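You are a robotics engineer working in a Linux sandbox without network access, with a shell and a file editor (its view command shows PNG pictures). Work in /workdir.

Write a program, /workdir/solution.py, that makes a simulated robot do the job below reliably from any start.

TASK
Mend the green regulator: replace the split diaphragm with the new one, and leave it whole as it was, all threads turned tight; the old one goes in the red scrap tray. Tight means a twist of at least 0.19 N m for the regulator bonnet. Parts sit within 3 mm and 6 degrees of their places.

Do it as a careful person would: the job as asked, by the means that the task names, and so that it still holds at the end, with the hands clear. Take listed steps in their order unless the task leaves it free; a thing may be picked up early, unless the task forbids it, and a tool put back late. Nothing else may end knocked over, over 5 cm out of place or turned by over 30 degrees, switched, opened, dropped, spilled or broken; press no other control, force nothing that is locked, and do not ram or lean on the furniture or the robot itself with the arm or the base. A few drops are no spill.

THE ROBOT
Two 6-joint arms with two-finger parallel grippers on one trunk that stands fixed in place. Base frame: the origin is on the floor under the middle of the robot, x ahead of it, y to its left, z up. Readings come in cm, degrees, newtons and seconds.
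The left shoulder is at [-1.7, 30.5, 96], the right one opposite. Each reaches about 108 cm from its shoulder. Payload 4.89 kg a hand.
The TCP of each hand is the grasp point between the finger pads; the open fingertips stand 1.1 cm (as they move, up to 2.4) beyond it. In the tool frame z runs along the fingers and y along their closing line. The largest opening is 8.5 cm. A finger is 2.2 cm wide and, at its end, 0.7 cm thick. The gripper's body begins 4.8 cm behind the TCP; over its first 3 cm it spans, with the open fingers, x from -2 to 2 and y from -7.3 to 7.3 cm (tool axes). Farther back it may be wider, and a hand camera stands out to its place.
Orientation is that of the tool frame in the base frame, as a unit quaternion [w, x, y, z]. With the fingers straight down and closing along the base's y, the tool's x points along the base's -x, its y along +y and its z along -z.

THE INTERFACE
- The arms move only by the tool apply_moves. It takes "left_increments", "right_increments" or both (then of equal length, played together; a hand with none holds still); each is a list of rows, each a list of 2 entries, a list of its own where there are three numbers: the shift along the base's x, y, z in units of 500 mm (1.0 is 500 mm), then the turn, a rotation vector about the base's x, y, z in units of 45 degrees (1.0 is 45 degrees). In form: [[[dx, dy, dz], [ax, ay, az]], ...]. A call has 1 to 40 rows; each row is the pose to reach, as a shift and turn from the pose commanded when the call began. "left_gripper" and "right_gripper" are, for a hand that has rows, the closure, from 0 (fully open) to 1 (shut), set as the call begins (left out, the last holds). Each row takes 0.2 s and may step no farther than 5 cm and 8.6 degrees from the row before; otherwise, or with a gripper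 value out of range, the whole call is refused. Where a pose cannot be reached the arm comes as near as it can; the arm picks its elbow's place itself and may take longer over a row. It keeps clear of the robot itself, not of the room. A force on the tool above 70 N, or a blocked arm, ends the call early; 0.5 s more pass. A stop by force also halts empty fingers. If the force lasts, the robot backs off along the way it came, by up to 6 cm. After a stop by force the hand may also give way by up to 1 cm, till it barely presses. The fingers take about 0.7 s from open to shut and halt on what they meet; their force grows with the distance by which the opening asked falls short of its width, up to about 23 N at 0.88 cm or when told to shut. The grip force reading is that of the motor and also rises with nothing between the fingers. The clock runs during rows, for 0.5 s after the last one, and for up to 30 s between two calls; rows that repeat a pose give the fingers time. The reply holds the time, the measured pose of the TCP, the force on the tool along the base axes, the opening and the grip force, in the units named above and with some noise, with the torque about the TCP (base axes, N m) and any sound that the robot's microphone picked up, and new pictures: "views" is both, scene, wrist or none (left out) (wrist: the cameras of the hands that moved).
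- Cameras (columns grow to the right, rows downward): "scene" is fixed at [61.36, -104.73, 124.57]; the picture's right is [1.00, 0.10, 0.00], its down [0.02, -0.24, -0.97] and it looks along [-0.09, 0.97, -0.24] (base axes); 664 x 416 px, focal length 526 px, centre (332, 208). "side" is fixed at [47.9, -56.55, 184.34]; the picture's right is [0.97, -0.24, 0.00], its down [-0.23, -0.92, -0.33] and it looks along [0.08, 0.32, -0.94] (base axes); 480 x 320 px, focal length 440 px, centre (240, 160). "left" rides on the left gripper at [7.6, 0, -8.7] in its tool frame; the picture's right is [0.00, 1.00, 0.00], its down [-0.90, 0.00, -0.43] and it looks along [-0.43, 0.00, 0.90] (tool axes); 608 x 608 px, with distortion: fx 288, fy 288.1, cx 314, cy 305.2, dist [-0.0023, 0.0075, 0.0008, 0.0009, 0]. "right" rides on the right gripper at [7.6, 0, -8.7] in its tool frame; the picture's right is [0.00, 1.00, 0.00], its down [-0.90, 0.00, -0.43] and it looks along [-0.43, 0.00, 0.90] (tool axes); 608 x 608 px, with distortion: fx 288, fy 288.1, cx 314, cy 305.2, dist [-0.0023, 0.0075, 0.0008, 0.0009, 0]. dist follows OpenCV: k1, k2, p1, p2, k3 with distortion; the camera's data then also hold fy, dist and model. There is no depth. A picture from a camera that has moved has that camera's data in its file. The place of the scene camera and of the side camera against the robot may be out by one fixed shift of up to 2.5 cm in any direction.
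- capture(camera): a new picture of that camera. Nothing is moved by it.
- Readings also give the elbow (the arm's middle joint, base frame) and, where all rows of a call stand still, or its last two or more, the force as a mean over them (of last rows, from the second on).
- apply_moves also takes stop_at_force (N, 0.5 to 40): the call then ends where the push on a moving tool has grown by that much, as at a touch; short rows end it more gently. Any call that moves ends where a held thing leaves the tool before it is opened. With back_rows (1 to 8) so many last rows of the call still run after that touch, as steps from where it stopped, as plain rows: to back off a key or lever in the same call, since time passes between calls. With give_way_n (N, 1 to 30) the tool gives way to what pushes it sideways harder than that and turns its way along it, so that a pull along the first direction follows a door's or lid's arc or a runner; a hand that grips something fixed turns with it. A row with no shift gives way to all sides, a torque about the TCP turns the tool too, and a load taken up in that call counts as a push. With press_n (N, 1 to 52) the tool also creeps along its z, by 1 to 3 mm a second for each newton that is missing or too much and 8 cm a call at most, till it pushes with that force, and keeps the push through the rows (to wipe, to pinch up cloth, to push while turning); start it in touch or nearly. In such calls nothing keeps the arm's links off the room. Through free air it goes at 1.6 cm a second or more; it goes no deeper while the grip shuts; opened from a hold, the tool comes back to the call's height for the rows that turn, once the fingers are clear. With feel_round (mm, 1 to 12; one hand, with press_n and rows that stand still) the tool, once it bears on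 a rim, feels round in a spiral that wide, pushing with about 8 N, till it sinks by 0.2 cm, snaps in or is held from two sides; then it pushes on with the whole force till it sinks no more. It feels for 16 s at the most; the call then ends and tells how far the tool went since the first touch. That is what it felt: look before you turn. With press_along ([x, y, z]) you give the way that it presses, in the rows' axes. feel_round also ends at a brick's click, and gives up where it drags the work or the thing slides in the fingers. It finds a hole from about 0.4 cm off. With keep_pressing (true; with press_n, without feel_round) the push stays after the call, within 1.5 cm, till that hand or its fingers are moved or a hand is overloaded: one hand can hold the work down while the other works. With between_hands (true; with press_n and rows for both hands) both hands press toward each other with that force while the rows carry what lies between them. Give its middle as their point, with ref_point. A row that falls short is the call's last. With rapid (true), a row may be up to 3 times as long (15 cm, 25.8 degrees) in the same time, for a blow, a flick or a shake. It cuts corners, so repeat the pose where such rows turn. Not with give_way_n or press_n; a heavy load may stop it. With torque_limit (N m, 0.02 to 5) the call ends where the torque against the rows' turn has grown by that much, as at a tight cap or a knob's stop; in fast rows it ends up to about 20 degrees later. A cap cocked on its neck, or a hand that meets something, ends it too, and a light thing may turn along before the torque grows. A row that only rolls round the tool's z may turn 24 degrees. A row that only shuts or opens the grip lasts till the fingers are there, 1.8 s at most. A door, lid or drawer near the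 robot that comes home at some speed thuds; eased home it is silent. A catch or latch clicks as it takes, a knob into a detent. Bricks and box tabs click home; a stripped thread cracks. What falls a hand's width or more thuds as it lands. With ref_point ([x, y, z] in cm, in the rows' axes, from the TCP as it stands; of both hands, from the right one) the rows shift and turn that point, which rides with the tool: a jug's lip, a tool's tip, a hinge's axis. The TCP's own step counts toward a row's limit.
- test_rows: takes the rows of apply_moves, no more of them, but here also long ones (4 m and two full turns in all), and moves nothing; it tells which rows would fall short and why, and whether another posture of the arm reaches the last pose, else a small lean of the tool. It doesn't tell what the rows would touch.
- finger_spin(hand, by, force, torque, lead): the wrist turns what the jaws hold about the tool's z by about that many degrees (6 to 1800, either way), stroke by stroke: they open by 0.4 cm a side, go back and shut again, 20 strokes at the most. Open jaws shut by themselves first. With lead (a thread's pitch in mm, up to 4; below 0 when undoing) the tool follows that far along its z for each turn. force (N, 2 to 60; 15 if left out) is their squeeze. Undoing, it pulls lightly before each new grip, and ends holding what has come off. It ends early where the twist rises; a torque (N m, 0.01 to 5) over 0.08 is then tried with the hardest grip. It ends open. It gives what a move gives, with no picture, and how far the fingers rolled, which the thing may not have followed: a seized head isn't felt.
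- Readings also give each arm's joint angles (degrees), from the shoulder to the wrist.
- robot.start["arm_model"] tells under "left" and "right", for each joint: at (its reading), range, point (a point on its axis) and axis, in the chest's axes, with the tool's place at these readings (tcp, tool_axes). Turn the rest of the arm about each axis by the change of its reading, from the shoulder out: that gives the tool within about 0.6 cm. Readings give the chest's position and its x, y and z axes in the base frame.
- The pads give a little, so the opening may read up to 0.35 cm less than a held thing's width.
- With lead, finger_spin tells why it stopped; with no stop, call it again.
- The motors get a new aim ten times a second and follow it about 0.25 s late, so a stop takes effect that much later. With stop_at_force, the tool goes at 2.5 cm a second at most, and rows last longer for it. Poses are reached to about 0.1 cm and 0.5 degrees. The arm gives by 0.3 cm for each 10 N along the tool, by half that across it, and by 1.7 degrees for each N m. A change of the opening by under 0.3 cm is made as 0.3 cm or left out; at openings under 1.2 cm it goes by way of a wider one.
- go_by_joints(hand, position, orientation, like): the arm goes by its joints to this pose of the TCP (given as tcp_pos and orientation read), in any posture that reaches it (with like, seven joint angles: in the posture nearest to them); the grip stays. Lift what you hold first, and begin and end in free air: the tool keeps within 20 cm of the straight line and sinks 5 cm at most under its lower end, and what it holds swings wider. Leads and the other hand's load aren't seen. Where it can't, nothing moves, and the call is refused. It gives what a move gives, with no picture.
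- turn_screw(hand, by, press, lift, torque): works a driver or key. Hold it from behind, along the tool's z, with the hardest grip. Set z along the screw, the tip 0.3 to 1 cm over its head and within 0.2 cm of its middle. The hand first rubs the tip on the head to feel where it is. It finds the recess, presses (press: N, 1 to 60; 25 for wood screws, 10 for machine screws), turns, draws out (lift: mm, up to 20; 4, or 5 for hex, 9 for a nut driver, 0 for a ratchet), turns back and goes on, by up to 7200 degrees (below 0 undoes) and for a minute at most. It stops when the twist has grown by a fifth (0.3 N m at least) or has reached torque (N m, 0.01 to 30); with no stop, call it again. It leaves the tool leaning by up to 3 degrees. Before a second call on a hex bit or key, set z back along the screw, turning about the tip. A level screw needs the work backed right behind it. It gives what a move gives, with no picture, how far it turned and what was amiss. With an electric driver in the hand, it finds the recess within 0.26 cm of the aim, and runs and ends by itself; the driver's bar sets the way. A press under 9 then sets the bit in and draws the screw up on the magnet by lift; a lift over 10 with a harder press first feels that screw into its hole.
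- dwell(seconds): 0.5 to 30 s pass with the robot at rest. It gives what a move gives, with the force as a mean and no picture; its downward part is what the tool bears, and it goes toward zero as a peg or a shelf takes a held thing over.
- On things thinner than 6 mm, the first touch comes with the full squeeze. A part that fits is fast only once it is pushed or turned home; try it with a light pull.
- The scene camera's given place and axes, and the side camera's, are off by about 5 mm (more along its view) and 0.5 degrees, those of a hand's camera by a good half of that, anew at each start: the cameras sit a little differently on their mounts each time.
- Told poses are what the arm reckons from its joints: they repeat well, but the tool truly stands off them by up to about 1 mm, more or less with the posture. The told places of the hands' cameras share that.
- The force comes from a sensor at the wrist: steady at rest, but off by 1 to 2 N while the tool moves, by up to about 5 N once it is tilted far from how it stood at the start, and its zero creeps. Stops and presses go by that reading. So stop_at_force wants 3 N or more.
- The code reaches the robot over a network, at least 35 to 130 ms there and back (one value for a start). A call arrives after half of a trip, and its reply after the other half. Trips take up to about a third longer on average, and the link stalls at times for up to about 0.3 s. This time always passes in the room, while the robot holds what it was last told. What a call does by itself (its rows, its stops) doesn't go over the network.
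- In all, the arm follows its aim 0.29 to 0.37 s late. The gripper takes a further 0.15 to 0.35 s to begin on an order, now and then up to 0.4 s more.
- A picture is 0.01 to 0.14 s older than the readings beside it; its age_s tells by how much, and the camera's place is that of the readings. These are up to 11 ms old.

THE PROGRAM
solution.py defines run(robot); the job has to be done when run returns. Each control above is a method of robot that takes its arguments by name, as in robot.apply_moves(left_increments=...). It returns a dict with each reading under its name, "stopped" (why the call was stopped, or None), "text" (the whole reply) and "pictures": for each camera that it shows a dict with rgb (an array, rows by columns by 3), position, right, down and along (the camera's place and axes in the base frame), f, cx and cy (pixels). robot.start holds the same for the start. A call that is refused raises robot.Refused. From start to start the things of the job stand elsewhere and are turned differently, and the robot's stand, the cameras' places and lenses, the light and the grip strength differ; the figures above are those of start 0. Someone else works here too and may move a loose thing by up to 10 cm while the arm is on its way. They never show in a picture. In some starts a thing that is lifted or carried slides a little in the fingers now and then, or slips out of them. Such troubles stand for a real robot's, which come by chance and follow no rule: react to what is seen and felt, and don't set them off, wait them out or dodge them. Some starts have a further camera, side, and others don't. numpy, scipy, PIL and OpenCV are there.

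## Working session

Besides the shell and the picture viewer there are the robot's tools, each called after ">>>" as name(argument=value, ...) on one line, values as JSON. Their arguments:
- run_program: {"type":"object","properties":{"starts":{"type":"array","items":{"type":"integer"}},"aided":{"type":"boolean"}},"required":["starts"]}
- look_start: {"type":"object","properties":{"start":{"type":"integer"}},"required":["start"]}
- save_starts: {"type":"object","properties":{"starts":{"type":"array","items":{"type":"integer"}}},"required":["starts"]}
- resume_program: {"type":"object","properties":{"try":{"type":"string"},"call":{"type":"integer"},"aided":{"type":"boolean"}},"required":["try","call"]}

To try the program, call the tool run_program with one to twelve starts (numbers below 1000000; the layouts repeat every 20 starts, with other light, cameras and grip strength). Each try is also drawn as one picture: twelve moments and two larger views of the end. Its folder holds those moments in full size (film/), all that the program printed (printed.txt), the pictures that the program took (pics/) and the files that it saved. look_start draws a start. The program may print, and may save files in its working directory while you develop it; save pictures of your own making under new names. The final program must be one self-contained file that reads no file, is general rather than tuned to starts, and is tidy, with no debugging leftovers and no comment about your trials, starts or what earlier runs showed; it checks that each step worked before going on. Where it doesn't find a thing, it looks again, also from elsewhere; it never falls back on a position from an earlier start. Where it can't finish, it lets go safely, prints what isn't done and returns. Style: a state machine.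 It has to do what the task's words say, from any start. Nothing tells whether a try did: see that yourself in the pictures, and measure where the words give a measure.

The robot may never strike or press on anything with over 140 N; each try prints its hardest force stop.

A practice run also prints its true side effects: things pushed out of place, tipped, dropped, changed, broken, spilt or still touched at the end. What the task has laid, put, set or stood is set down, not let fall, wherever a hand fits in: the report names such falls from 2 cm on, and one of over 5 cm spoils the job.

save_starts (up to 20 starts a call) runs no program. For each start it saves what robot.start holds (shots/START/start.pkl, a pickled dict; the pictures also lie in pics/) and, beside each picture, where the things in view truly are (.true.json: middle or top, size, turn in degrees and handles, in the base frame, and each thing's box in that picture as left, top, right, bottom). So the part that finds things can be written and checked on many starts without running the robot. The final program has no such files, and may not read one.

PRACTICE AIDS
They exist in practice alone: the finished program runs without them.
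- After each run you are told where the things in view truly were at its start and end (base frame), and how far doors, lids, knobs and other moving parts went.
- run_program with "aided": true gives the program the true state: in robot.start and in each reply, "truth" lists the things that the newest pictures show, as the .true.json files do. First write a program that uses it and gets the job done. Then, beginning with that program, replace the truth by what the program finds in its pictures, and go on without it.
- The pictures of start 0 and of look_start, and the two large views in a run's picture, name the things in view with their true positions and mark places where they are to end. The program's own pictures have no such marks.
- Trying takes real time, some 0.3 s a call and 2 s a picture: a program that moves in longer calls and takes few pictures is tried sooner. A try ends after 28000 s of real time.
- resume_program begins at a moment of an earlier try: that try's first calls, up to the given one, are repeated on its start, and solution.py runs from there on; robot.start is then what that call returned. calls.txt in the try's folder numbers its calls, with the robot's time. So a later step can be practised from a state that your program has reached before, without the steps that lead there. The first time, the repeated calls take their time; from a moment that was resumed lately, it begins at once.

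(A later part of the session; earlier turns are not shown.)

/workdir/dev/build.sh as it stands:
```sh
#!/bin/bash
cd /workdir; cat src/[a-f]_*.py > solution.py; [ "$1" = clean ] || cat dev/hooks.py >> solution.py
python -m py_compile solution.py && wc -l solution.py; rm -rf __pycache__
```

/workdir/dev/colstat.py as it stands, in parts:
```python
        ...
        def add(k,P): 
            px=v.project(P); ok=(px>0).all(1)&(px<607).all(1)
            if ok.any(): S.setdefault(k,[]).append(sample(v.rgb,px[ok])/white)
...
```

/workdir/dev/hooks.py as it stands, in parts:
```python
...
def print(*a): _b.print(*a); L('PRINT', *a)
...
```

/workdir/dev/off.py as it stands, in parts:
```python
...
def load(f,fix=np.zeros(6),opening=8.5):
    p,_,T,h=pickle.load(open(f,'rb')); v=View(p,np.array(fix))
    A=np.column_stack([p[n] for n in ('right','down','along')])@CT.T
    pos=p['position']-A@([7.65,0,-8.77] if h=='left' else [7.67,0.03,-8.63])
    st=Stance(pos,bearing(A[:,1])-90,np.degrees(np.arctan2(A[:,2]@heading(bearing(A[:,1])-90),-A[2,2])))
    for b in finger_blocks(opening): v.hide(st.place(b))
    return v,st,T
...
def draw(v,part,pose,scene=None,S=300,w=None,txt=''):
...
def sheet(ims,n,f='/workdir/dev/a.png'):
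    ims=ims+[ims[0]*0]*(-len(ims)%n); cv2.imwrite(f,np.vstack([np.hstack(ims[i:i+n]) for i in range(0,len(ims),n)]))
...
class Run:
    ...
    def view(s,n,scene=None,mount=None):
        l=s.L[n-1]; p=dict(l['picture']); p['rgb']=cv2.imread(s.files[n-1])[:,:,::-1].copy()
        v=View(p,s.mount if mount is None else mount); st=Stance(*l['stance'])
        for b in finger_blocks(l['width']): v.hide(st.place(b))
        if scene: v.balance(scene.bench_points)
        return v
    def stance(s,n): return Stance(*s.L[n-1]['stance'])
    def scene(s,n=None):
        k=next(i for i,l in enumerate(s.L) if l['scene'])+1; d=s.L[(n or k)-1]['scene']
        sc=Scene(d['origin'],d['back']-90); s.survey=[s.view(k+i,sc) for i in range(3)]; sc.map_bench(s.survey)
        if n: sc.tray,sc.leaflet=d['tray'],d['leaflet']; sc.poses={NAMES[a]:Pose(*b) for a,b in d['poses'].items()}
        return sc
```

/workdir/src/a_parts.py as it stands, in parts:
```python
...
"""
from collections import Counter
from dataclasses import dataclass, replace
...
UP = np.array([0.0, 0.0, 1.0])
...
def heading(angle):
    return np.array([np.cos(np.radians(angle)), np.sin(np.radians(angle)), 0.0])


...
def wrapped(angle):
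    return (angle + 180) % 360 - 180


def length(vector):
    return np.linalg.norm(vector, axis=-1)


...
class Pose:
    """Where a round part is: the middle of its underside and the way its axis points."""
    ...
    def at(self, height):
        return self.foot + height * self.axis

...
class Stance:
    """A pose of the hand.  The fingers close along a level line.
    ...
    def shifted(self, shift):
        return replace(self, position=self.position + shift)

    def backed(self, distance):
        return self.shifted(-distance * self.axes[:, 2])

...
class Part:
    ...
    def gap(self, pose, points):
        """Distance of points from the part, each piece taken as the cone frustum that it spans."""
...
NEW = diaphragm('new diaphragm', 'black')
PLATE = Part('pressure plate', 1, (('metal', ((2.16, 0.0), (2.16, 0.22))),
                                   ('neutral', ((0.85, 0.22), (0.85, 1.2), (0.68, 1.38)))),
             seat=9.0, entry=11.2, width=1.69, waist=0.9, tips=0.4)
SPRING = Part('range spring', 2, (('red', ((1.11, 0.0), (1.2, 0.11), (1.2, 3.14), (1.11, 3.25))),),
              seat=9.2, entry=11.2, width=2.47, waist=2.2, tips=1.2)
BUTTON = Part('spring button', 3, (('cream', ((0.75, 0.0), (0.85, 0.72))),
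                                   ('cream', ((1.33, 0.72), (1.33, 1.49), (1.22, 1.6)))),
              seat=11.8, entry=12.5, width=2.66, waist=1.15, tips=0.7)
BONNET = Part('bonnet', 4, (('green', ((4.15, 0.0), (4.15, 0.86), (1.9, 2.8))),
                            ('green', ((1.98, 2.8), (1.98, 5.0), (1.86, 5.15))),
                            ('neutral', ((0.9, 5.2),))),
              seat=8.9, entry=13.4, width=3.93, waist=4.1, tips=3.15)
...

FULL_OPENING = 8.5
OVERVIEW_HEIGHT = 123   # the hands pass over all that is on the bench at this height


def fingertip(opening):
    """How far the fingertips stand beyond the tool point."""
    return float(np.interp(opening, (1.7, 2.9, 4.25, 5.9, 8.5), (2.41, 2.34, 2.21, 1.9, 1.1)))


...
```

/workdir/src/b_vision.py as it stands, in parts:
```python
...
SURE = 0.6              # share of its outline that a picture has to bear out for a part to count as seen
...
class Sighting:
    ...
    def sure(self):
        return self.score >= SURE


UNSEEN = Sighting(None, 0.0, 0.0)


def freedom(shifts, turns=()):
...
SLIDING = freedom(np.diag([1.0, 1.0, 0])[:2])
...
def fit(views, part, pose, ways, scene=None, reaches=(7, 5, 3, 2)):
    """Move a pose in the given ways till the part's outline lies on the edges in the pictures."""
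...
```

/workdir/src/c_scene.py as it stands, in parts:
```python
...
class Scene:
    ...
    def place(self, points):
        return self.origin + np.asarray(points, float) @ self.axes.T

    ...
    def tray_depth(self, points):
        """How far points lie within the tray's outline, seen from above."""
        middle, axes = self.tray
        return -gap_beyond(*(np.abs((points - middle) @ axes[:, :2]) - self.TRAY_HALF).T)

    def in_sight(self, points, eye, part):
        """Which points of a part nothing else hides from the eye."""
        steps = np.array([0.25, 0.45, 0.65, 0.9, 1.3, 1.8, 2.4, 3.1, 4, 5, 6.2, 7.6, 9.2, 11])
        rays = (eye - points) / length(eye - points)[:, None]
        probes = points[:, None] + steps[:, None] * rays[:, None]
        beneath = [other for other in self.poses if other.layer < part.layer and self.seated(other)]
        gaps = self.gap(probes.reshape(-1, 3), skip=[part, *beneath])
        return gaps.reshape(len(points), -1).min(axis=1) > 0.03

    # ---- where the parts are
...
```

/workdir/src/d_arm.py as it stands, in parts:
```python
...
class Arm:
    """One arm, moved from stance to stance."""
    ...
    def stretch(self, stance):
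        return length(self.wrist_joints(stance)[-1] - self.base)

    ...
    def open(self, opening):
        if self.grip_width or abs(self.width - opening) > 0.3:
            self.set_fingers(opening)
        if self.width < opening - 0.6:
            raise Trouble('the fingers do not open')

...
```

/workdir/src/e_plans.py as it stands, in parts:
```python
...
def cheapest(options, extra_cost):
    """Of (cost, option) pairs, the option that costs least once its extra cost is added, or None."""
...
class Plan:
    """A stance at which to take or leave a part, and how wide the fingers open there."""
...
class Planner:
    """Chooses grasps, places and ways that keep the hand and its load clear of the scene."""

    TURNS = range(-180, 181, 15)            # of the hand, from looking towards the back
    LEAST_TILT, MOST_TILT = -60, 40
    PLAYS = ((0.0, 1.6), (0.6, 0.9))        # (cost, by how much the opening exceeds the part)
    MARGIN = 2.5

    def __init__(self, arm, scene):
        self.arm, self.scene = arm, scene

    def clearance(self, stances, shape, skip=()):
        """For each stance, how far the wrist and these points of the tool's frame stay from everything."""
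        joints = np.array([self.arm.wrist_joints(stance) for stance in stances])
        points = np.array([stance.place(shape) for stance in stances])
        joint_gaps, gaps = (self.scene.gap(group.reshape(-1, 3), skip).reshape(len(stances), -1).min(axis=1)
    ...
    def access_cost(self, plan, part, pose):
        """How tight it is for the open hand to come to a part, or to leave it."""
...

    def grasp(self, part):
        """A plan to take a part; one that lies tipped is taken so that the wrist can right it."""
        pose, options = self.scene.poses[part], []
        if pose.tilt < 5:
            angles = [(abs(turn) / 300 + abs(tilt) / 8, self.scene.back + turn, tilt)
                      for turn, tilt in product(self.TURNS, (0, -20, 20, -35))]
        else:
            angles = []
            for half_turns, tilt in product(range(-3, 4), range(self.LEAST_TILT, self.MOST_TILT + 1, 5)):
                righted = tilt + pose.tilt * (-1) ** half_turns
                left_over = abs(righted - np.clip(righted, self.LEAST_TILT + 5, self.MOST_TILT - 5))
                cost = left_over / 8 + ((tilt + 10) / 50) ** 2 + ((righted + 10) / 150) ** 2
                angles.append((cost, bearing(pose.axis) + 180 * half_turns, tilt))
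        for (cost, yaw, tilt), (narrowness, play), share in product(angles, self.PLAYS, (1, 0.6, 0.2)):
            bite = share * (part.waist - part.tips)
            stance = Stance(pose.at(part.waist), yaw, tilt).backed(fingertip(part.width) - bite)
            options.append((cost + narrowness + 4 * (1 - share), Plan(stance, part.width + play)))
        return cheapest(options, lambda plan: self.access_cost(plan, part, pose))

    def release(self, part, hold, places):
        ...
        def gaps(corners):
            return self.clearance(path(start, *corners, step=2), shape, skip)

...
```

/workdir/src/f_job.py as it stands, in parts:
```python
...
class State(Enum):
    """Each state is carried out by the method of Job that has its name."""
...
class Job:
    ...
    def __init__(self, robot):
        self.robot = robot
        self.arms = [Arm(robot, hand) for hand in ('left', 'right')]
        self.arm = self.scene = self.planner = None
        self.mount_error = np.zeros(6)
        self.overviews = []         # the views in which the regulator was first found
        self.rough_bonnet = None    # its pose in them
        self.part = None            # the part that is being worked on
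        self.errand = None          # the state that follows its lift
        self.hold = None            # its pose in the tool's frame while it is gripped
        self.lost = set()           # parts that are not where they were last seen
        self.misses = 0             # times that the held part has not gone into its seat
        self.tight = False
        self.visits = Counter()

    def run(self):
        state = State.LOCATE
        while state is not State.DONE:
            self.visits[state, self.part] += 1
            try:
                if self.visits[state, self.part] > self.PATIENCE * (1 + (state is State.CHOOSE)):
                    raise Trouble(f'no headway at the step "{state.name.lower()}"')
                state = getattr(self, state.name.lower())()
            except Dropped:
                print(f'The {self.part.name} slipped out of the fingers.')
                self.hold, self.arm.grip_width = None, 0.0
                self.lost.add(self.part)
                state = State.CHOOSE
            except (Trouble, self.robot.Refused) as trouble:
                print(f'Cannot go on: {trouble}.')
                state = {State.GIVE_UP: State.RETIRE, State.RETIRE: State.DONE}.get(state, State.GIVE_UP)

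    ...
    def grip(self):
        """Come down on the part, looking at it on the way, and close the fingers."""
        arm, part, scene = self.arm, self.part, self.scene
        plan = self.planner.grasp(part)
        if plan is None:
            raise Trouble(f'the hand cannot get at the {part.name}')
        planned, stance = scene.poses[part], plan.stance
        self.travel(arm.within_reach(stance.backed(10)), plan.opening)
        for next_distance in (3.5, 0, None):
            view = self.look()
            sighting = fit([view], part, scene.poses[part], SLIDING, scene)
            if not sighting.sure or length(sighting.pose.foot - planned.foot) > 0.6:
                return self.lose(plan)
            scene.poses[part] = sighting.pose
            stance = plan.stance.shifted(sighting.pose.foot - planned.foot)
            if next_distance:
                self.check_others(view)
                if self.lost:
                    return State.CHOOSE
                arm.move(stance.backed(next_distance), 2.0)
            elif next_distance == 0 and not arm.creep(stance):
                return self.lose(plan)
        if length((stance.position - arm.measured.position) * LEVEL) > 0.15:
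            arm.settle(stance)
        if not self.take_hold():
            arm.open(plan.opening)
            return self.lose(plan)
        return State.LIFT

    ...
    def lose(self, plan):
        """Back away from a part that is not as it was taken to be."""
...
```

```bash
cd /workdir && for s in 20 21 22 23 24 25 26 27 28 29 30 31; do python - <<EOF
import re
L=open('/workdir/runs/015_start$s/log.txt').read().split('\n')
st=None; out=[]
for l in L:
    if l.startswith('=='): st=l.split(' call')[0][3:]
    m=re.search(r' (fit|best_fit) (.*?) \[.*score ([\d.]+) vis ([\d.]+)',l)
    if m and (float(m[3])<0.75 or float(m[4])<0.55): out.append(f'{st[:14]}:{m[2][:9]} {m[3]}/{m[4]}')
print($s, '; '.join(out[:10]))
EOF
done
```

```text
20 gauge None:bonnet 0.38/1.00; grip split dia:split dia 0.94/0.54; seat new diaph:new diaph 0.93/0.52; seat new diaph:new diaph 0.94/0.53; seat pressure :pressure  0.75/0.49; seat pressure :pressure  0.78/0.50; seat range spr:range spr 0.98/0.51; seat range spr:range spr 0.98/0.51
21 gauge None:bonnet 0.60/1.00; grip split dia:split dia 0.91/0.53; seat new diaph:new diaph 0.89/0.54; seat new diaph:new diaph 0.88/0.54; seat new diaph:new diaph 0.71/0.64; seat pressure :pressure  0.69/0.51; seat pressure :pressure  0.73/0.52; seat pressure :pressure  0.75/0.51; seat pressure :pressure  0.73/0.51; seat range spr:range spr 0.88/0.53
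22 gauge None:bonnet 0.26/1.00; grip split dia:split dia 0.92/0.52; seat new diaph:new diaph 0.86/0.54; seat new diaph:new diaph 0.90/0.54; seat new diaph:new diaph 0.68/0.70; seat pressure :pressure  0.77/0.49; seat pressure :pressure  0.74/0.49; seat range spr:range spr 0.95/0.54; seat range spr:range spr 0.96/0.54
23 grip split dia:split dia 0.92/0.51; seat new diaph:new diaph 0.93/0.54; seat new diaph:new diaph 0.94/0.54; seat pressure :pressure  0.72/0.51; seat pressure :pressure  0.72/0.51; seat range spr:range spr 0.91/0.47; seat range spr:range spr 0.91/0.47
24 gauge None:bonnet 0.25/1.00; grip pressure :pressure  0.69/0.76; grip split dia:split dia 0.82/0.54; grip split dia:split dia 0.93/0.50; seat new diaph:new diaph 0.93/0.52; seat new diaph:new diaph 0.93/0.54; seat new diaph:new diaph 0.64/0.76; seat pressure :pressure  0.61/0.49; seat pressure :pressure  0.58/0.50; seat pressure :pressure  0.70/1.00
25 gauge None:bonnet 0.37/1.00; grip pressure :pressure  0.73/0.75; grip split dia:split dia 0.84/0.52; grip new diaph:new diaph 0.00/0.86; grip new diaph:new diaph 0.18/0.34; grip new diaph:new diaph 0.16/0.34; grip new diaph:new diaph 0.15/0.31; grip new diaph:new diaph 0.16/0.32; grip new diaph:new diaph 0.14/0.31; grip new diaph:new diaph 0.19/0.34
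26 grip split dia:split dia 0.91/0.53; seat new diaph:new diaph 0.90/0.53; seat new diaph:new diaph 0.91/0.54; seat new diaph:new diaph 0.74/0.66; seat pressure :pressure  0.76/0.49; seat pressure :pressure  0.83/0.49; seat range spr:range spr 0.90/0.54; seat range spr:range spr 0.91/0.54; seat range spr:range spr 0.90/0.54; seat range spr:range spr 0.90/0.54
27 gauge None:bonnet 0.46/1.00; grip split dia:split dia 0.96/0.53; seat new diaph:new diaph 0.87/0.53; seat new diaph:new diaph 0.92/0.52; seat pressure :pressure  0.60/0.50; seat pressure :pressure  0.70/0.51; seat pressure :pressure  0.68/0.49; seat pressure :pressure  0.71/0.50
28 gauge None:bonnet 0.68/1.00; grip split dia:split dia 0.94/0.52; seat new diaph:new diaph 0.87/0.52; seat new diaph:new diaph 0.90/0.53; seat new diaph:new diaph 0.72/0.70; seat pressure :pressure  0.77/0.50; seat pressure :pressure  0.86/0.50; seat pressure :pressure  0.69/0.50; seat pressure :pressure  0.73/0.51; seat range spr:range spr 0.86/0.53
29 gauge None:bonnet 0.39/1.00; grip split dia:split dia 0.92/0.54; seat new diaph:new diaph 0.88/0.53; seat new diaph:new diaph 0.89/0.54; seat new diaph:new diaph 0.72/0.71; seat pressure :pressure  0.77/0.49; seat pressure :pressure  0.77/0.51; seat range spr:range spr 0.91/0.53; seat range spr:range spr 0.92/0.53
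30 grip split dia:split dia 0.93/0.54; seat new diaph:new diaph 0.88/0.54; seat new diaph:new diaph 0.88/0.54; seat pressure :pressure  0.79/0.51; seat pressure :pressure  0.79/0.51; seat pressure :pressure  0.80/0.51; seat pressure :pressure  0.77/0.51; seat pressure :pressure  0.79/0.51; seat pressure :pressure  0.77/0.51; seat pressure :pressure  0.81/0.50
31 gauge None:bonnet 0.24/1.00; grip split dia:split dia 0.92/0.54; seat new diaph:new diaph 0.94/0.52; seat new diaph:new diaph 0.90/0.52; seat pressure :pressure  0.76/0.50; seat pressure :pressure  0.76/0.52; seat pressure :pressure  0.77/0.49; seat pressure :pressure  0.76/0.50; seat range spr:range spr 0.80/0.51; seat range spr:range spr 0.83/0.53
```

```bash
cd /workdir && cat > dev/t12.py <<'EOF'
from off import *
r=Run('015_start25'); ims=[]
for n in (34,35,36):
    sc=r.scene(n); v=r.view(n,sc)
    ims.append(cv2.resize(v.picture['rgb'][:,:,::-1],(400,400)))
for n in (34,35,36):
    sc=r.scene(n); v=r.view(n,sc)
    ims.append(draw(v,NEW,sc.poses[NEW],sc,S=400,txt=str(n)))
sheet(ims,3)
EOF
cd dev && python t12.py
```

```text
(no output)
```

View /workdir/dev/a.png

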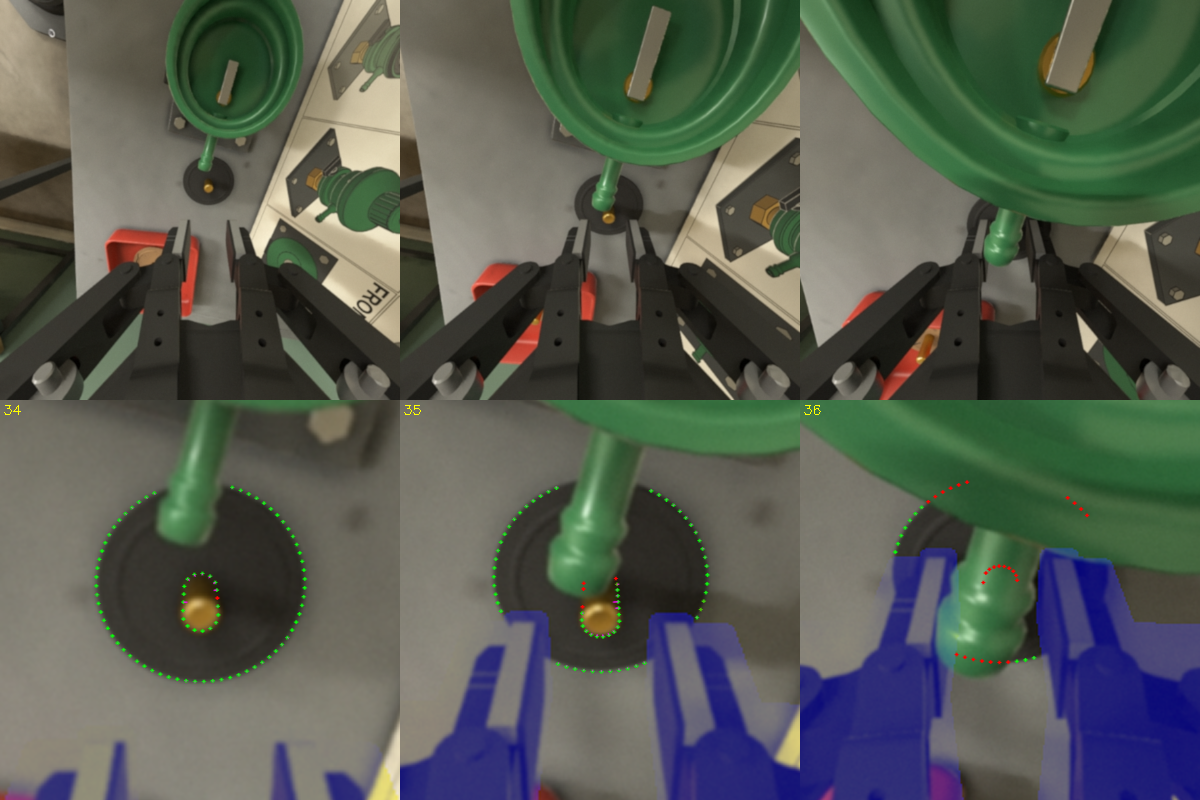

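```bash
cd /workdir && for s in 20 21 22 23 24 25 26 27 28 29 30 31; do echo "$s: $(grep -c '== find' runs/015_start$s/log.txt) finds; $(grep PRINT runs/015_start$s/log.txt | cut -c1-60 | tr '\n' ' ')"; done; ls runs; grep -l "slipped\|slid in" runs/*/log.txt runs/*/printed.txt 2>/dev/null
```

```text
20: 0 finds; PRINT Done: the regulator is whole on its new diaphragm, its 
21: 0 finds; PRINT Done: the regulator is whole on its new diaphragm, its 
22: 0 finds; PRINT Done: the regulator is whole on its new diaphragm, its 
23: 0 finds; PRINT Done: the regulator is whole on its new diaphragm, its 
24: 0 finds; PRINT Done: the regulator is whole on its new diaphragm, its 
25: 20 finds; PRINT Cannot go on: no headway at the step "grip". PRINT Not done: fitting the new diaphragm, fitting the press 
26: 0 finds; PRINT Done: the regulator is whole on its new diaphragm, its 
27: 0 finds; PRINT Done: the regulator is whole on its new diaphragm, its 
28: 0 finds; PRINT Done: the regulator is whole on its new diaphragm, its 
29: 0 finds; PRINT Done: the regulator is whole on its new diaphragm, its 
30: 0 finds; PRINT Done: the regulator is whole on its new diaphragm, its 
31: 0 finds; PRINT Done: the regulator is whole on its new diaphragm, its 
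002_start0
003_start0
004_start0
005_start0
006_start0
007_start0
008_start0
009_start1
009_start11
009_start13
009_start2
009_start4
009_start8
010_start12
011_start3
012_start16
012_start3
012_start5
013_start16
013_start3
013_start5
014_start5
015_start20
015_start21
015_start22
015_start23
015_start24
015_start25
015_start26
015_start27
015_start28
015_start29
015_start30
015_start31
runs/013_start3/log.txt
runs/013_start3/printed.txt
```

```bash
cd /workdir && python - <<'EOF'
import re
def sub(f, a, b):
    s=open(f).read(); assert s.count(a)==1,(f,a,s.count(a)); open(f,'w').write(s.replace(a,b))
sub('src/c_scene.py','''        steps = np.array([0.25, 0.45, 0.65, 0.9, 1.3, 1.8, 2.4, 3.1, 4, 5, 6.2, 7.6, 9.2, 11])
''','''        steps = np.array([0.25, 0.45, 0.65, 0.9, 1.3, 1.8, *np.arange(2.4, 13, 0.7)])
''')
sub('src/c_scene.py','''        return gaps.reshape(len(points), -1).min(axis=1) > 0.03
''','''        return (gaps.reshape(len(points), -1) > 0.02 + 0.02 * steps).all(axis=1)
''')
sub('src/a_parts.py','''FULL_OPENING = 8.5
''','''FULL_OPENING = 8.5
CAMERA = np.array([7.6, 0, -8.7])       # in the tool's frame
''')
sub('src/e_plans.py','''    def grasp(self, part):
        """A plan to take a part; one that lies tipped is taken so that the wrist can right it."""
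''','''    def blindness(self, stance, part, pose):
        """The share of a part that other things hide from the camera."""
        points = pose.place(part.skin * (1, 1, 0.5) + 0.5 * part.height * UP)
        return 1 - self.scene.in_sight(points, stance.place(CAMERA), part).mean()

    def grasp(self, part, failed_yaws):
        """A plan to take a part; one that lies tipped is taken so that the wrist can right it."""
''')
sub('src/e_plans.py','''            options.append((cost + narrowness + 4 * (1 - share), Plan(stance, part.width + play)))
        return cheapest(options, lambda plan: self.access_cost(plan, part, pose))
''','''            tried = sum(abs(wrapped(yaw - other)) < 40 for other in failed_yaws)
            options.append((cost + narrowness + 4 * (1 - share) + tried / 2, Plan(stance, part.width + play)))
        return cheapest(options, lambda plan: self.access_cost(plan, part, pose)
                        + 2 * self.blindness(plan.stance, part, pose))
''')
EOF
cat > dev/t13.py <<'EOF'
from off import *
r=Run('015_start25'); ims=[]
for n in (34,35,36):
    sc=r.scene(n); v=r.view(n,sc); s=fit([v],NEW,sc.poses[NEW],SLIDING,sc); print(n,s.score,s.in_sight)
    ims.append(draw(v,NEW,sc.poses[NEW],sc,S=400,txt=str(n)))
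sheet(ims,3)
st=pickle.load(open('/workdir/shots/5/start.pkl','rb'))
class R: start=st
arm=Arm(R,'left'); pl=Planner(arm,sc); t=time.time()
for f in ([],[-30],[45],[0,60]):
    p=pl.grasp(NEW,f); print(p.stance.yaw,p.stance.tilt,p.opening,pl.access_cost(p,NEW,sc.poses[NEW]),pl.blindness(p.stance,NEW,sc.poses[NEW]),time.time()-t)
for y in range(-135,226,15):
    p=Plan(Stance(p.stance.position,y),2.6); print(y,round(float(pl.access_cost(p,NEW,sc.poses[NEW])),2),round(pl.blindness(p.stance,NEW,sc.poses[NEW]),2),end=' | ')
EOF
cd dev && python t13.py
```

```text
34 0.9684380408144353 0.8901098901098901
35 0.9631880828802721 0.5742574257425742
36 0.0 0
135.0 0 2.6 0.19855312707206285 0.0 0.1661827564239502
135.0 0 2.6 0.19855312707206285 0.0 0.2907555103302002
135.0 0 2.6 0.19855312707206285 0.0 0.4163634777069092
135.0 0 2.6 0.19855312707206285 0.0 0.5109817981719971
-135 inf 0.0 | -120 inf 0.0 | -105 inf 0.0 | -90 inf 0.0 | -75 inf 0.0 | -60 1.7 0.0 | -45 0.2 0.2 | -30 0.1 0.84 | -15 0.21 0.51 | 0 0.66 0.07 | 15 11.55 0.0 | 30 inf 0.0 | 45 inf 0.0 | 60 inf 0.0 | 75 inf 0.0 | 90 inf 0.0 | 105 inf 0.0 | 120 1.7 0.0 | 135 0.2 0.0 | 150 inf 0.0 | 165 inf 0.0 | 180 inf 0.0 | 195 inf 0.0 | 210 inf 0.0 | 225 inf 0.0 | 
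```

```bash
cd /workdir && python - <<'EOF'
def sub(f, a, b):
    s=open(f).read(); assert s.count(a)==1,(f,a,s.count(a)); open(f,'w').write(s.replace(a,b))
sub('src/f_job.py','''        plan = self.planner.grasp(part)
''','''        plan = self.planner.grasp(part, self.failed_yaws[part])
''')
sub('src/f_job.py','''            if not sighting.sure or length(sighting.pose.foot - planned.foot) > 0.6:
                return self.lose(plan)
            scene.poses[part] = sighting.pose
            stance = plan.stance.shifted(sighting.pose.foot - planned.foot)
''','''            if sighting.sure and length(sighting.pose.foot - planned.foot) < 0.6:
                scene.poses[part] = sighting.pose
                stance = plan.stance.shifted(sighting.pose.foot - planned.foot)
            elif not sighting.hidden:
                return self.lose(plan)
''')
sub('src/f_job.py','''        self.lost.add(self.part)
        return State.CHOOSE


def run''','''        self.failed_yaws[self.part].append(plan.stance.yaw)
        self.lost.add(self.part)
        return State.CHOOSE


def run''')
sub('src/f_job.py','''        self.misses = 0             # times''','''        self.failed_yaws = defaultdict(list)        # for each part, of the grasps that came to nothing
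        self.misses = 0             # times''')
sub('src/a_parts.py','from collections import Counter','from collections import Counter, defaultdict')
sub('src/b_vision.py','''        return self.score >= SURE
''','''        return self.score >= SURE

    @property
    def hidden(self):
        return self.in_sight < 0.4
''')
EOF
cat > dev/t14.py <<'EOF'
from off import *
import re
rng=np.random.default_rng(0)
for s in (20,21,22,24,25,27,29,31):
    r=Run(f'015_start{s}'); st=pickle.load(open(f'/workdir/shots/{s-20}/start.pkl','rb'))
    class R: start=st
    arm=Arm(R,r.L[-1]['hand'])
    # scene when all is taken apart
    n=next(l['n'] for l in r.L if l['part']=='new diaphragm' and l['scene'])
    sc=r.scene(n); pl=Planner(arm,sc); out=[]
    for part in (NEW,PLATE,SPRING,BUTTON,BONNET):
        p0=sc.poses[part]; bad=[]; N=0; tilted=0
        while N<12:
            q=p0.foot+rng.uniform(3,10)*heading(rng.uniform(0,360)); pose=Pose(q)
            if sc.gap(pose.place(part.skin),skip=[part]).min()<0.05 or sc.tray_depth(q[None])[0]>0: continue
            N+=1; sc.poses[part]=pose; p=pl.grasp(part,[])
            if p is None: bad.append(((q-sc.origin)@sc.axes)[:2].round(1).tolist()+[round(arm.stretch(Stance(q+3*UP,0)))])
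            elif p.stance.tilt: tilted+=1
        sc.poses[part]=p0; out.append(f'{part.name[:6]} {((p0.foot-sc.origin)@sc.axes)[:2].round()} t{tilted} {bad or ""}')
    print(s,' | '.join(out),flush=True)
EOF
cd dev && time python t14.py
```

```text
20 new di [-14.  -6.] t0  | pressu [30. -8.] t0  | range  [-28.   6.] t1 [[-24.6, 14.9, 63], [-24.8, 14.3, 62]] | spring [-12.   2.] t2 [[-6.8, 5.8, 57]] | bonnet [-24.  -2.] t0 
21 new di [-11.  -3.] t0  | pressu [-18.  -8.] t0  | range  [ 8. -8.] t0  | spring [12. -4.] t1 [[8.9, 4.2, 71]] | bonnet [-24.  -2.] t0 
22 new di [-26.  -4.] t0  | pressu [-26.   6.] t1  | range  [12.  2.] t0  | spring [14. -4.] t3  | bonnet [-14.  -2.] t0 
24 new di [-9. -7.] t0  | pressu [28. -6.] t0  | range  [-12.   2.] t0  | spring [-28.   4.] t2  | bonnet [-20.  -2.] t0 
25 new di [12. -5.] t0  | pressu [-28.   6.] t2  | range  [-10.  -6.] t0  | spring [-12.   2.] t1  | bonnet [-20.  -2.] t0 
27 new di [-10.  -7.] t0  | pressu [-24.  10.] t1  | range  [12. -6.] t0  | spring [12.  2.] t1  | bonnet [-20.  -0.] t0 
29 new di [-14.  -7.] t0  | pressu [-30.  -8.] t0  | range  [-30.   6.] t3 [[-26.0, 11.7, 60]] | spring [-12.   2.] t3 [[-8.8, 5.3, 59]] | bonnet [-24.  -2.] t0 
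31 new di [-7. -8.] t0  | pressu [-26.   8.] t4  | range  [14.  2.] t2  | spring [12. -4.] t4  | bonnet [-20.  -2.] t0 
real	1m39.008s
user	1m38.845s
sys	0m0.202s
```

```bash
cd /workdir && python - <<'EOF'
def sub(f, a, b):
    s=open(f).read(); assert s.count(a)==1,(f,a,s.count(a)); open(f,'w').write(s.replace(a,b))
sub('src/e_plans.py','''        for (cost, yaw, tilt), (narrowness, play), share in product(angles, self.PLAYS, (1, 0.6, 0.2)):
            bite = share * (part.waist - part.tips)
            stance = Stance(pose.at(part.waist), yaw, tilt).backed(fingertip(part.width) - bite)
            tried = sum(abs(wrapped(yaw - other)) < 40 for other in failed_yaws)
            options.append((cost + narrowness + 4 * (1 - share) + tried / 2, Plan(stance, part.width + play)))
''','''        for cost, yaw, tilt in angles:
            centred = Stance(pose.at(part.waist), yaw, tilt).backed(fingertip(part.width))
            cost += sum(abs(wrapped(yaw - other)) < 40 for other in failed_yaws) / 2
            for (narrowness, play), (shallowness, bite, aside) in product(self.PLAYS, self.BITES):
                stance = centred.shifted(centred.axes @ (aside, 0, bite * (part.waist - part.tips)))
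                options.append((cost + narrowness + shallowness, Plan(stance, part.width + play)))
''')
sub('src/e_plans.py','''    MARGIN = 2.5
''','''    # (cost, share of the full depth that the fingers go down, how far they stand off the part's middle)
    BITES = ((0.0, 1, 0), (1.6, 0.6, 0), (3.2, 0.2, 0), (4.0, 1, 0.55), (4.0, 1, -0.55))
    MARGIN = 2.5
''')
EOF
cd dev && sed -i 's/for s in (20,21,22,24,25,27,29,31)/for s in (20,21,29)/' t14.py && time python t14.py
```

```text
20 new di [-14.  -6.] t0  | pressu [30. -8.] t0  | range  [-28.   6.] t1 [[-24.6, 14.9, 63], [-24.8, 14.3, 62]] | spring [-12.   2.] t2 [[-6.8, 5.8, 57]] | bonnet [-24.  -2.] t0 
21 new di [-11.  -3.] t0  | pressu [-18.  -8.] t0  | range  [ 8. -8.] t0  | spring [12. -4.] t1 [[8.9, 4.2, 71]] | bonnet [-24.  -2.] t0 
29 new di [-14.  -7.] t0  | pressu [-30.  -8.] t0  | range  [-30.   6.] t3  | spring [-12.   2.] t3  | bonnet [-24.  -2.] t0 
real	0m42.082s
user	0m42.085s
sys	0m0.131s
```

```bash
cd /workdir && sed -i 's/product(self.TURNS, (0, -20, 20, -35))/product(self.TURNS, (0, -20, 20, -35, 35, -50))/' src/e_plans.py && cd dev && time python t14.py
```

```text
20 new di [-14.  -6.] t0  | pressu [30. -8.] t0  | range  [-28.   6.] t3  | spring [-12.   2.] t2 [[-6.8, 5.8, 57]] | bonnet [-24.  -2.] t0 
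21 new di [-11.  -3.] t0  | pressu [-18.  -8.] t0  | range  [ 8. -8.] t0  | spring [12. -4.] t1 [[8.9, 4.2, 71]] | bonnet [-24.  -2.] t0 
29 new di [-14.  -7.] t0  | pressu [-30.  -8.] t0  | range  [-30.   6.] t3  | spring [-12.   2.] t3  | bonnet [-24.  -2.] t0 
real	0m40.209s
user	0m40.247s
sys	0m0.093s
```

```bash
cd /workdir && dev/build.sh
```

```text
1662 solution.py
```

>>> run_program(starts=[25,32,33,34,35,36,37,38,39,43,45,63], aided=true)

```text
start 25: the program ran to its end; ended at 570 s after 323 calls; force stops 0; side effects: none; picture: runs/016_start25/film.png
truly, at the start (base frame, cm): new diaphragm middle [79.1, 19.1, 91.2], turned -128.0 degrees; regulator bonnet middle [74.1, 31.7, 101.5], turned -45.0 degrees; red scrap tray top [90.5, 11.6, 90.4], turned -36.0 degrees; regulator leaflet middle [86.8, 44.2, 103.3], turned -43.0 degrees
truly, at the end (base frame, cm): new diaphragm middle [74.2, 31.7, 100.0], turned -128.0 degrees; regulator bonnet middle [74.1, 31.7, 101.5], turned -33.0 degrees; split diaphragm middle [89.4, 12.1, 91.6], turned -45.0 degrees; red scrap tray top [90.5, 11.6, 90.4], turned -36.0 degrees
Done: the regulator is whole on its new diaphragm, its bonnet tight, the old diaphragm in the tray.
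pics 55 calls 323 cpu 12 extra {('SEAT', 'pressure '): 2}

start 32: the program ran to its end; ended at 588 s after 336 calls; force stops 0; side effects: none; picture: runs/016_start32/film.png
truly, at the start (base frame, cm): new diaphragm middle [46.5, -8.7, 91.2], turned -74.0 degrees; regulator bonnet middle [67.0, -17.8, 101.5], turned -45.0 degrees; red scrap tray top [82.4, -34.9, 90.4], turned -42.0 degrees
truly, at the end (base frame, cm): new diaphragm middle [67.0, -17.9, 100.0], turned -74.0 degrees; regulator bonnet middle [67.0, -17.8, 101.5], turned -61.0 degrees; split diaphragm middle [82.4, -34.9, 91.6], turned -45.0 degrees; red scrap tray top [82.4, -34.9, 90.4], turned -42.0 degrees
Done: the regulator is whole on its new diaphragm, its bonnet tight, the old diaphragm in the tray.
pics 60 calls 336 cpu 15 extra {('FIND', 'spring bu'): 1}

start 33: the program ran to its end; ended at 542 s after 314 calls; force stops 0; side effects: none; picture: runs/016_start33/film.png
truly, at the start (base frame, cm): new diaphragm middle [59.7, -10.4, 91.2], turned -126.0 degrees; regulator bonnet middle [67.0, -17.8, 101.5], turned -45.0 degrees; red scrap tray top [73.1, -32.3, 90.4], turned -47.0 degrees
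truly, at the end (base frame, cm): new diaphragm middle [67.0, -17.8, 100.0], turned -82.0 degrees; regulator bonnet middle [67.0, -17.8, 101.5], turned -34.0 degrees; split diaphragm middle [72.9, -32.3, 91.6], turned -45.0 degrees; red scrap tray top [73.1, -32.3, 90.4], turned -47.0 degrees
Done: the regulator is whole on its new diaphragm, its bonnet tight, the old diaphragm in the tray.
pics 54 calls 314 cpu 12 extra {}

start 34: the program ran to its end; ended at 609 s after 346 calls; force stops 0; side effects: none; picture: runs/016_start34/film.png
truly, at the start (base frame, cm): new diaphragm middle [49.5, -10.9, 91.2], turned 68.0 degrees; regulator bonnet middle [67.0, -24.9, 101.5], turned -45.0 degrees; red scrap tray top [73.9, -40.3, 90.4], turned -54.0 degrees
truly, at the end (base frame, cm): new diaphragm middle [67.1, -24.8, 100.0], turned 69.0 degrees; regulator bonnet middle [67.0, -24.9, 101.5], turned -33.0 degrees; split diaphragm middle [73.8, -40.6, 91.6], turned -38.0 degrees; red scrap tray top [73.9, -40.3, 90.4], turned -54.0 degrees
The new diaphragm has slid in the fingers.
Done: the regulator is whole on its new diaphragm, its bonnet tight, the old diaphragm in the tray.
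pics 60 calls 346 cpu 16 extra {('FIND', 'pressure '): 1}

start 35: the program ran to its end; ended at 631 s after 338 calls; force stops 0; side effects: none; picture: runs/016_start35/film.png
truly, at the start (base frame, cm): new diaphragm middle [53.6, -11.4, 91.2], turned 133.0 degrees; regulator bonnet middle [67.0, -17.8, 101.5], turned -45.0 degrees; red scrap tray top [77.1, -29.1, 90.4], turned -50.0 degrees
truly, at the end (base frame, cm): new diaphragm middle [67.1, -17.8, 100.0], turned 132.0 degrees; regulator bonnet middle [67.0, -17.8, 101.5], turned -40.0 degrees; split diaphragm middle [77.3, -29.2, 91.6], turned -45.0 degrees; red scrap tray top [77.1, -29.1, 90.4], turned -50.0 degrees
Done: the regulator is whole on its new diaphragm, its bonnet tight, the old diaphragm in the tray.
pics 60 calls 338 cpu 15 extra {('FIND', 'spring bu'): 1}

start 36: the program ran to its end; ended at 652 s after 375 calls; force stops 0; side effects: none; picture: runs/016_start36/film.png
truly, at the start (base frame, cm): new diaphragm middle [55.5, -7.9, 91.2], turned 110.0 degrees; regulator bonnet middle [67.0, -17.8, 101.5], turned -45.0 degrees; red scrap tray top [84.3, -36.7, 90.4], turned -19.0 degrees
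truly, at the end (base frame, cm): new diaphragm middle [67.1, -17.9, 100.0], turned 110.0 degrees; regulator bonnet middle [67.0, -17.8, 101.5], turned -28.0 degrees; split diaphragm middle [84.3, -36.9, 91.6], turned -41.0 degrees; red scrap tray top [84.3, -36.7, 90.4], turned -19.0 degrees
The pressure plate slipped out of the fingers.
The pressure plate slipped out of the fingers.
Done: the regulator is whole on its new diaphragm, its bonnet tight, the old diaphragm in the tray.
pics 69 calls 375 cpu 20 extra {('FIND', 'pressure '): 2, ('SEAT', 'pressure '): 3}

start 37: the program ran to its end; ended at 618 s after 382 calls; force stops 0; side effects: none; picture: runs/016_start37/film.png
truly, at the start (base frame, cm): new diaphragm middle [54.0, -5.7, 91.2], turned 15.0 degrees; regulator bonnet middle [63.5, -14.3, 101.5], turned -45.0 degrees; red scrap tray top [73.2, -31.1, 90.4], turned -41.0 degrees
truly, at the end (base frame, cm): new diaphragm middle [63.6, -14.4, 100.0], turned 15.0 degrees; regulator bonnet middle [63.5, -14.3, 101.5], turned -39.0 degrees; split diaphragm middle [73.1, -31.1, 91.6], turned -45.0 degrees; red scrap tray top [73.2, -31.1, 90.4], turned -41.0 degrees
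The pressure plate slipped out of the fingers.
Done: the regulator is whole on its new diaphragm, its bonnet tight, the old diaphragm in the tray.
pics 64 calls 382 cpu 17 extra {('SEAT', 'pressure '): 5, ('FIND', 'pressure '): 1}

start 38: the program ran to its end; ended at 584 s after 326 calls; force stops 0; side effects: none; picture: runs/016_start38/film.png
truly, at the start (base frame, cm): new diaphragm middle [68.0, 27.3, 91.2], turned -107.0 degrees; regulator bonnet middle [81.2, 24.6, 101.5], turned -45.0 degrees; red scrap tray top [88.4, 8.9, 90.4], turned -51.0 degrees
truly, at the end (base frame, cm): new diaphragm middle [81.3, 24.6, 100.0], turned -107.0 degrees; regulator bonnet middle [81.2, 24.6, 101.5], turned -31.0 degrees; split diaphragm middle [85.9, 9.6, 91.6], turned -45.0 degrees; red scrap tray top [88.4, 8.9, 90.4], turned -51.0 degrees
The bonnet has slid in the fingers.
Done: the regulator is whole on its new diaphragm, its bonnet tight, the old diaphragm in the tray.
pics 55 calls 326 cpu 12 extra {('SEAT', 'pressure '): 2}

start 39: the program ran to its end; ended at 708 s after 392 calls; force stops 0; side effects: none; picture: runs/016_start39/film.png
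truly, at the start (base frame, cm): new diaphragm middle [52.5, -6.4, 91.2], turned -83.0 degrees; regulator bonnet middle [67.0, -17.8, 101.5], turned -45.0 degrees; red scrap tray top [81.3, -40.1, 90.4], turned -46.0 degrees
truly, at the end (base frame, cm): new diaphragm middle [67.0, -17.8, 100.0], turned -83.0 degrees; regulator bonnet middle [67.0, -17.8, 101.5], turned -60.0 degrees; split diaphragm middle [80.9, -40.2, 91.6], turned -45.0 degrees; red scrap tray top [81.3, -40.1, 90.4], turned -46.0 degrees
The range spring slipped out of the fingers.
Done: the regulator is whole on its new diaphragm, its bonnet tight, the old diaphragm in the tray.
pics 67 calls 392 cpu 17 extra {('SEAT', 'pressure '): 2, ('SEAT', 'range spr'): 3, ('FIND', 'range spr'): 1}

start 43: the program ran to its end; ended at 574 s after 321 calls; force stops 0; side effects: none; picture: runs/016_start43/film.png
truly, at the start (base frame, cm): new diaphragm middle [56.2, -10.5, 91.2], turned -23.0 degrees; regulator bonnet middle [67.0, -17.8, 101.5], turned -45.0 degrees; red scrap tray top [80.1, -37.0, 90.4], turned -49.0 degrees; red scrap tray middle [80.1, -37.0, 91.5], turned -49.0 degrees
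truly, at the end (base frame, cm): new diaphragm middle [66.9, -17.8, 100.0], turned -23.0 degrees; regulator bonnet middle [67.0, -17.8, 101.5], turned -39.0 degrees; split diaphragm middle [80.0, -37.1, 91.6], turned -45.0 degrees; red scrap tray top [80.1, -37.0, 90.4], turned -49.0 degrees
Done: the regulator is whole on its new diaphragm, its bonnet tight, the old diaphragm in the tray.
pics 54 calls 321 cpu 12 extra {}

start 45: the program ran to its end; ended at 562 s after 315 calls; force stops 0; side effects: none; picture: runs/016_start45/film.png
truly, at the start (base frame, cm): new diaphragm middle [79.1, 19.1, 91.2], turned -128.0 degrees; regulator bonnet middle [74.1, 31.7, 101.5], turned -45.0 degrees; red scrap tray top [90.5, 11.6, 90.4], turned -36.0 degrees
truly, at the end (base frame, cm): new diaphragm middle [74.1, 31.6, 100.0], turned -128.0 degrees; regulator bonnet middle [74.1, 31.7, 101.5], turned -33.0 degrees; split diaphragm middle [89.4, 12.1, 91.6], turned -45.0 degrees; red scrap tray top [90.5, 11.6, 90.4], turned -36.0 degrees
Done: the regulator is whole on its new diaphragm, its bonnet tight, the old diaphragm in the tray.
pics 54 calls 315 cpu 12 extra {}

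start 63: the program ran to its end; ended at 594 s after 318 calls; force stops 0; side effects: none; picture: runs/016_start63/film.png
truly, at the start (base frame, cm): new diaphragm middle [56.2, -10.5, 91.2], turned -23.0 degrees; regulator bonnet middle [67.0, -17.8, 101.5], turned -45.0 degrees; red scrap tray top [80.1, -37.0, 90.4], turned -49.0 degrees
truly, at the end (base frame, cm): new diaphragm middle [67.0, -17.8, 100.0], turned -23.0 degrees; regulator bonnet middle [67.0, -17.8, 101.5], turned -40.0 degrees; split diaphragm middle [80.1, -37.0, 91.6], turned -45.0 degrees; red scrap tray top [80.1, -37.0, 90.4], turned -49.0 degrees
Done: the regulator is whole on its new diaphragm, its bonnet tight, the old diaphragm in the tray.
pics 54 calls 318 cpu 11 extra {}
```

```bash
cd /workdir && for s in 36 37; do echo "#### $s"; f=runs/016_start$s/log.txt; for n in $(grep -n "slipped" $f | cut -d: -f1); do sed -n "$((n-14)),$((n+9))p" $f | cut -c1-190; echo ...; done; done
```

```text
#### 36
     mv 124 t 251.4 n 4  [78.35, -23.53, 111.74] F [0.7, -0.3, -0.1] Tz 0.03 w 4.03 j7 -11.3 
     mv 125 t 253.1 n 3 {'right_g': 0.61} [78.32, -23.52, 111.76] F [0.4, -0.2, -0.2] Tz 0.03 w 3.24 j7 -11.3 
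     mv 126 t 255.0 n 6  [67.03, -17.83, 111.73] F [0.2, -0.4, -0.3] Tz 0.01 w 3.24 j7 -34.8 
   pic 19 call 127 [ 67.03 -17.83 111.73] 45 0
     fit pressure plate [ 67.01 -17.84  98.94] tilt 0 score 0.85 vis 1.00 err [ 0.01 -0.04 -0.06]
     mv 128 t 256.7 n 4  [67.09, -17.82, 105.24] F [0.3, 0.1, 0.5] Tz 0.0 w 3.24 j7 -34.8 
   pic 20 call 129 [ 67.09 -17.82 105.24] 45 0
     fit pressure plate [ 67.04 -17.84  98.94] tilt 0 score 0.85 vis 1.00 err [ 0.04 -0.04 -0.06]
     mv 130 t 259.1 n 8 {'stop_at': 4} [67.09, -17.82, 101.75] F [0.1, -0.4, 0.6] Tz 0.0 w 3.24 j7 -34.8 
   pic 21 call 131 [ 67.09 -17.82 101.75] 45 0
     fit pressure plate [ 66.99 -17.83  98.94] tilt 0 score 0.81 vis 0.77 err [-0.01 -0.03 -0.06]
     mv 132 t 260.9 n 3 {'right_g': 1.0} [67.09, -17.82, 101.75] F [0.1, -0.3, 0.3] Tz 0.01 w 1.69 j7 -34.8 
== lift pressure plate call 132
     mv 133 t 262.7 n 9 {'stop_at': 8} [67.09, -17.84, 104.51] F [-0.1, -0.2, 0.0] Tz -0.01 w 0.0 j7 -34.8 STOP  the held thing left the tool; the commanded 
PRINT The pressure plate slipped out of the fingers.
== choose pressure plate call 133
== find pressure plate call 133
     mv 134 t 264.0 n 3  [67.07, -17.84, 111.97] F [0.2, -0.3, 0.0] Tz -0.02 w 0.0 j7 -34.8 
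     mv 135 t 266.3 n 3 {'right_g': 0.0} [67.08, -17.84, 111.97] F [0.4, -0.1, -0.2] Tz -0.03 w 8.53 j7 -34.8 
     mv 136 t 267.5 n 2  [66.96, -17.85, 111.97] F [0.3, -0.3, -0.3] Tz -0.02 w 8.53 j7 -35.3 
   pic 22 call 137 [ 66.96 -17.85 111.97] 45 0
     best_fit pressure plate [ 67.06 -17.9   98.94] tilt 0 score 0.87 vis 1.00 err [-0.04  0.   -0.06]
     best_fit pressure plate [ 66.95 -18.    99.13] tilt 139 score 0.99 vis 0.68 err [-0.15 -0.1   0.13]
     mv 138 t 269.7 n 1  [66.96, -17.85, 111.96] F [0.2, -0.2, -0.2] Tz -0.02 w 8.53 j7 -35.3 
...
     mv 212 t 378.0 n 11  [55.6, 10.38, 102.79] F [-0.4, -0.6, 0.7] Tz 0.01 w 3.31 j7 -9.1 
   pic 40 call 213 [ 55.6   10.38 102.79] 45 0
     fit pressure plate [55.64 10.35 89.94] tilt 0 score 0.89 vis 1.00 err [-0.06 -0.05 -0.06]
     mv 214 t 379.7 n 4  [55.6, 10.34, 96.24] F [-0.1, -0.3, 0.7] Tz 0.0 w 3.31 j7 -9.1 
   pic 41 call 215 [55.6  10.34 96.24] 45 0
     fit pressure plate [55.66 10.37 89.94] tilt 0 score 0.91 vis 1.00 err [-0.04 -0.03 -0.06]
     mv 216 t 382.1 n 8 {'stop_at': 4} [55.65, 10.34, 92.75] F [-0.3, -0.9, 0.3] Tz -0.01 w 3.31 j7 -9.1 
   pic 42 call 217 [55.65 10.34 92.75] 45 0
     fit pressure plate [55.66 10.39 89.94] tilt 0 score 0.87 vis 0.77 err [-0.04 -0.01 -0.06]
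     mv 218 t 384.2 n 3 {'right_g': 1.0} [55.67, 10.34, 92.76] F [0.2, -0.7, 0.4] Tz -0.01 w 1.69 j7 -9.2 
== lift pressure plate call 218
     mv 219 t 385.7 n 4 {'stop_at': 8} [55.65, 10.35, 94.77] F [0.5, -0.4, -0.4] Tz -0.01 w 1.69 j7 -9.2 
== seat pressure plate call 219
     mv 220 t 387.2 n 6  [55.65, 10.32, 103.58] F [0.0, -0.3, -0.3] Tz -0.01 w 0.0 j7 -9.2 STOP  the held thing left the tool; the commanded 
PRINT The pressure plate slipped out of the fingers.
== choose pressure plate call 220
== find pressure plate call 220
     mv 221 t 388.5 n 3  [55.66, 10.33, 111.93] F [-0.2, -0.2, 0.1] Tz 0.0 w 0.0 j7 -9.2 
     mv 222 t 390.8 n 3 {'right_g': 0.0} [55.66, 10.32, 111.93] F [-0.2, -0.2, 0.1] Tz -0.01 w 8.53 j7 -9.2 
     mv 223 t 392.1 n 2  [55.66, 10.32, 111.93] F [-0.2, -0.1, 0.0] Tz -0.01 w 8.53 j7 -9.2 
   pic 43 call 224 [ 55.66  10.32 111.93] 45 0
     best_fit pressure plate [55.56 10.37 89.94] tilt 0 score 0.91 vis 1.00 err [-0.04 -0.03 -0.06]
     best_fit pressure plate [55.57 10.37 90.23] tilt 177 score 0.99 vis 1.00 err [-0.03 -0.03  0.23]
     mv 225 t 394.5 n 1  [55.66, 10.32, 111.93] F [-0.4, -0.1, 0.1] Tz -0.01 w 8.53 j7 -9.2 
...
#### 37
     mv 184 t 315.6 n 6  [50.84, -12.71, 102.77] F [-0.4, 0.7, 0.0] Tz 0.02 w 3.29 j7 -25.6 
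   pic 33 call 185 [ 50.84 -12.71 102.77] 44 0
     fit pressure plate [ 50.82 -12.77  89.95] tilt 0 score 0.85 vis 1.00 err [ 0.02 -0.07 -0.05]
     mv 186 t 317.2 n 4  [50.84, -12.76, 96.26] F [-0.5, 1.0, 0.7] Tz 0.02 w 3.29 j7 -25.7 
   pic 34 call 187 [ 50.84 -12.76  96.26] 44 0
     fit pressure plate [ 50.84 -12.72  89.95] tilt 0 score 0.86 vis 1.00 err [ 0.04 -0.02 -0.05]
     mv 188 t 319.5 n 8 {'stop_at': 4} [50.84, -12.76, 92.78] F [-0.3, 0.4, 0.2] Tz 0.01 w 3.29 j7 -25.6 
   pic 35 call 189 [ 50.84 -12.76  92.78] 44 0
     fit pressure plate [ 50.83 -12.73  89.95] tilt 0 score 0.86 vis 0.75 err [ 0.03 -0.03 -0.05]
     mv 190 t 321.3 n 3 {'right_g': 1.0} [50.83, -12.77, 92.8] F [-0.4, 0.1, 0.8] Tz 0.01 w 1.68 j7 -25.7 
== lift pressure plate call 190
     mv 191 t 322.7 n 4 {'stop_at': 8} [50.8, -12.74, 94.79] F [0.3, 0.4, -0.8] Tz -0.01 w 1.68 j7 -25.6 
== seat pressure plate call 191
     mv 192 t 324.6 n 6  [50.79, -12.75, 107.98] F [-0.5, 0.8, 0.6] Tz 0.0 w 0.0 j7 -25.6 STOP  the held thing left the tool; the commanded  heard: thud
PRINT The pressure plate slipped out of the fingers.
== choose pressure plate call 192
== find pressure plate call 192
     mv 193 t 325.6 n 2  [50.8, -12.76, 111.96] F [0.0, 0.4, -0.1] Tz 0.01 w 0.0 j7 -25.6 
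     mv 194 t 327.6 n 3 {'right_g': 0.0} [50.75, -12.77, 111.99] F [-0.1, 1.0, 0.5] Tz 0.02 w 8.52 j7 -25.5 
     mv 195 t 328.7 n 2  [50.85, -12.78, 111.98] F [-0.2, 1.1, -0.2] Tz 0.02 w 8.52 j7 -25.6 
      truth pressure plate [51.1, -13.5, 90.7] tilt 0 [90.0, 91.4]
   pic 36 call 196 [ 50.85 -12.78 111.98] 44 0
     best_fit pressure plate [ 51.15 -13.59  89.95] tilt 0 score 0.71 vis 1.00 err [ 0.05 -0.09 -0.05]
     best_fit pressure plate [ 50.88 -13.75  91.46] tilt 167 score 0.78 vis 1.00 err [-0.22 -0.25  1.46]
...
```

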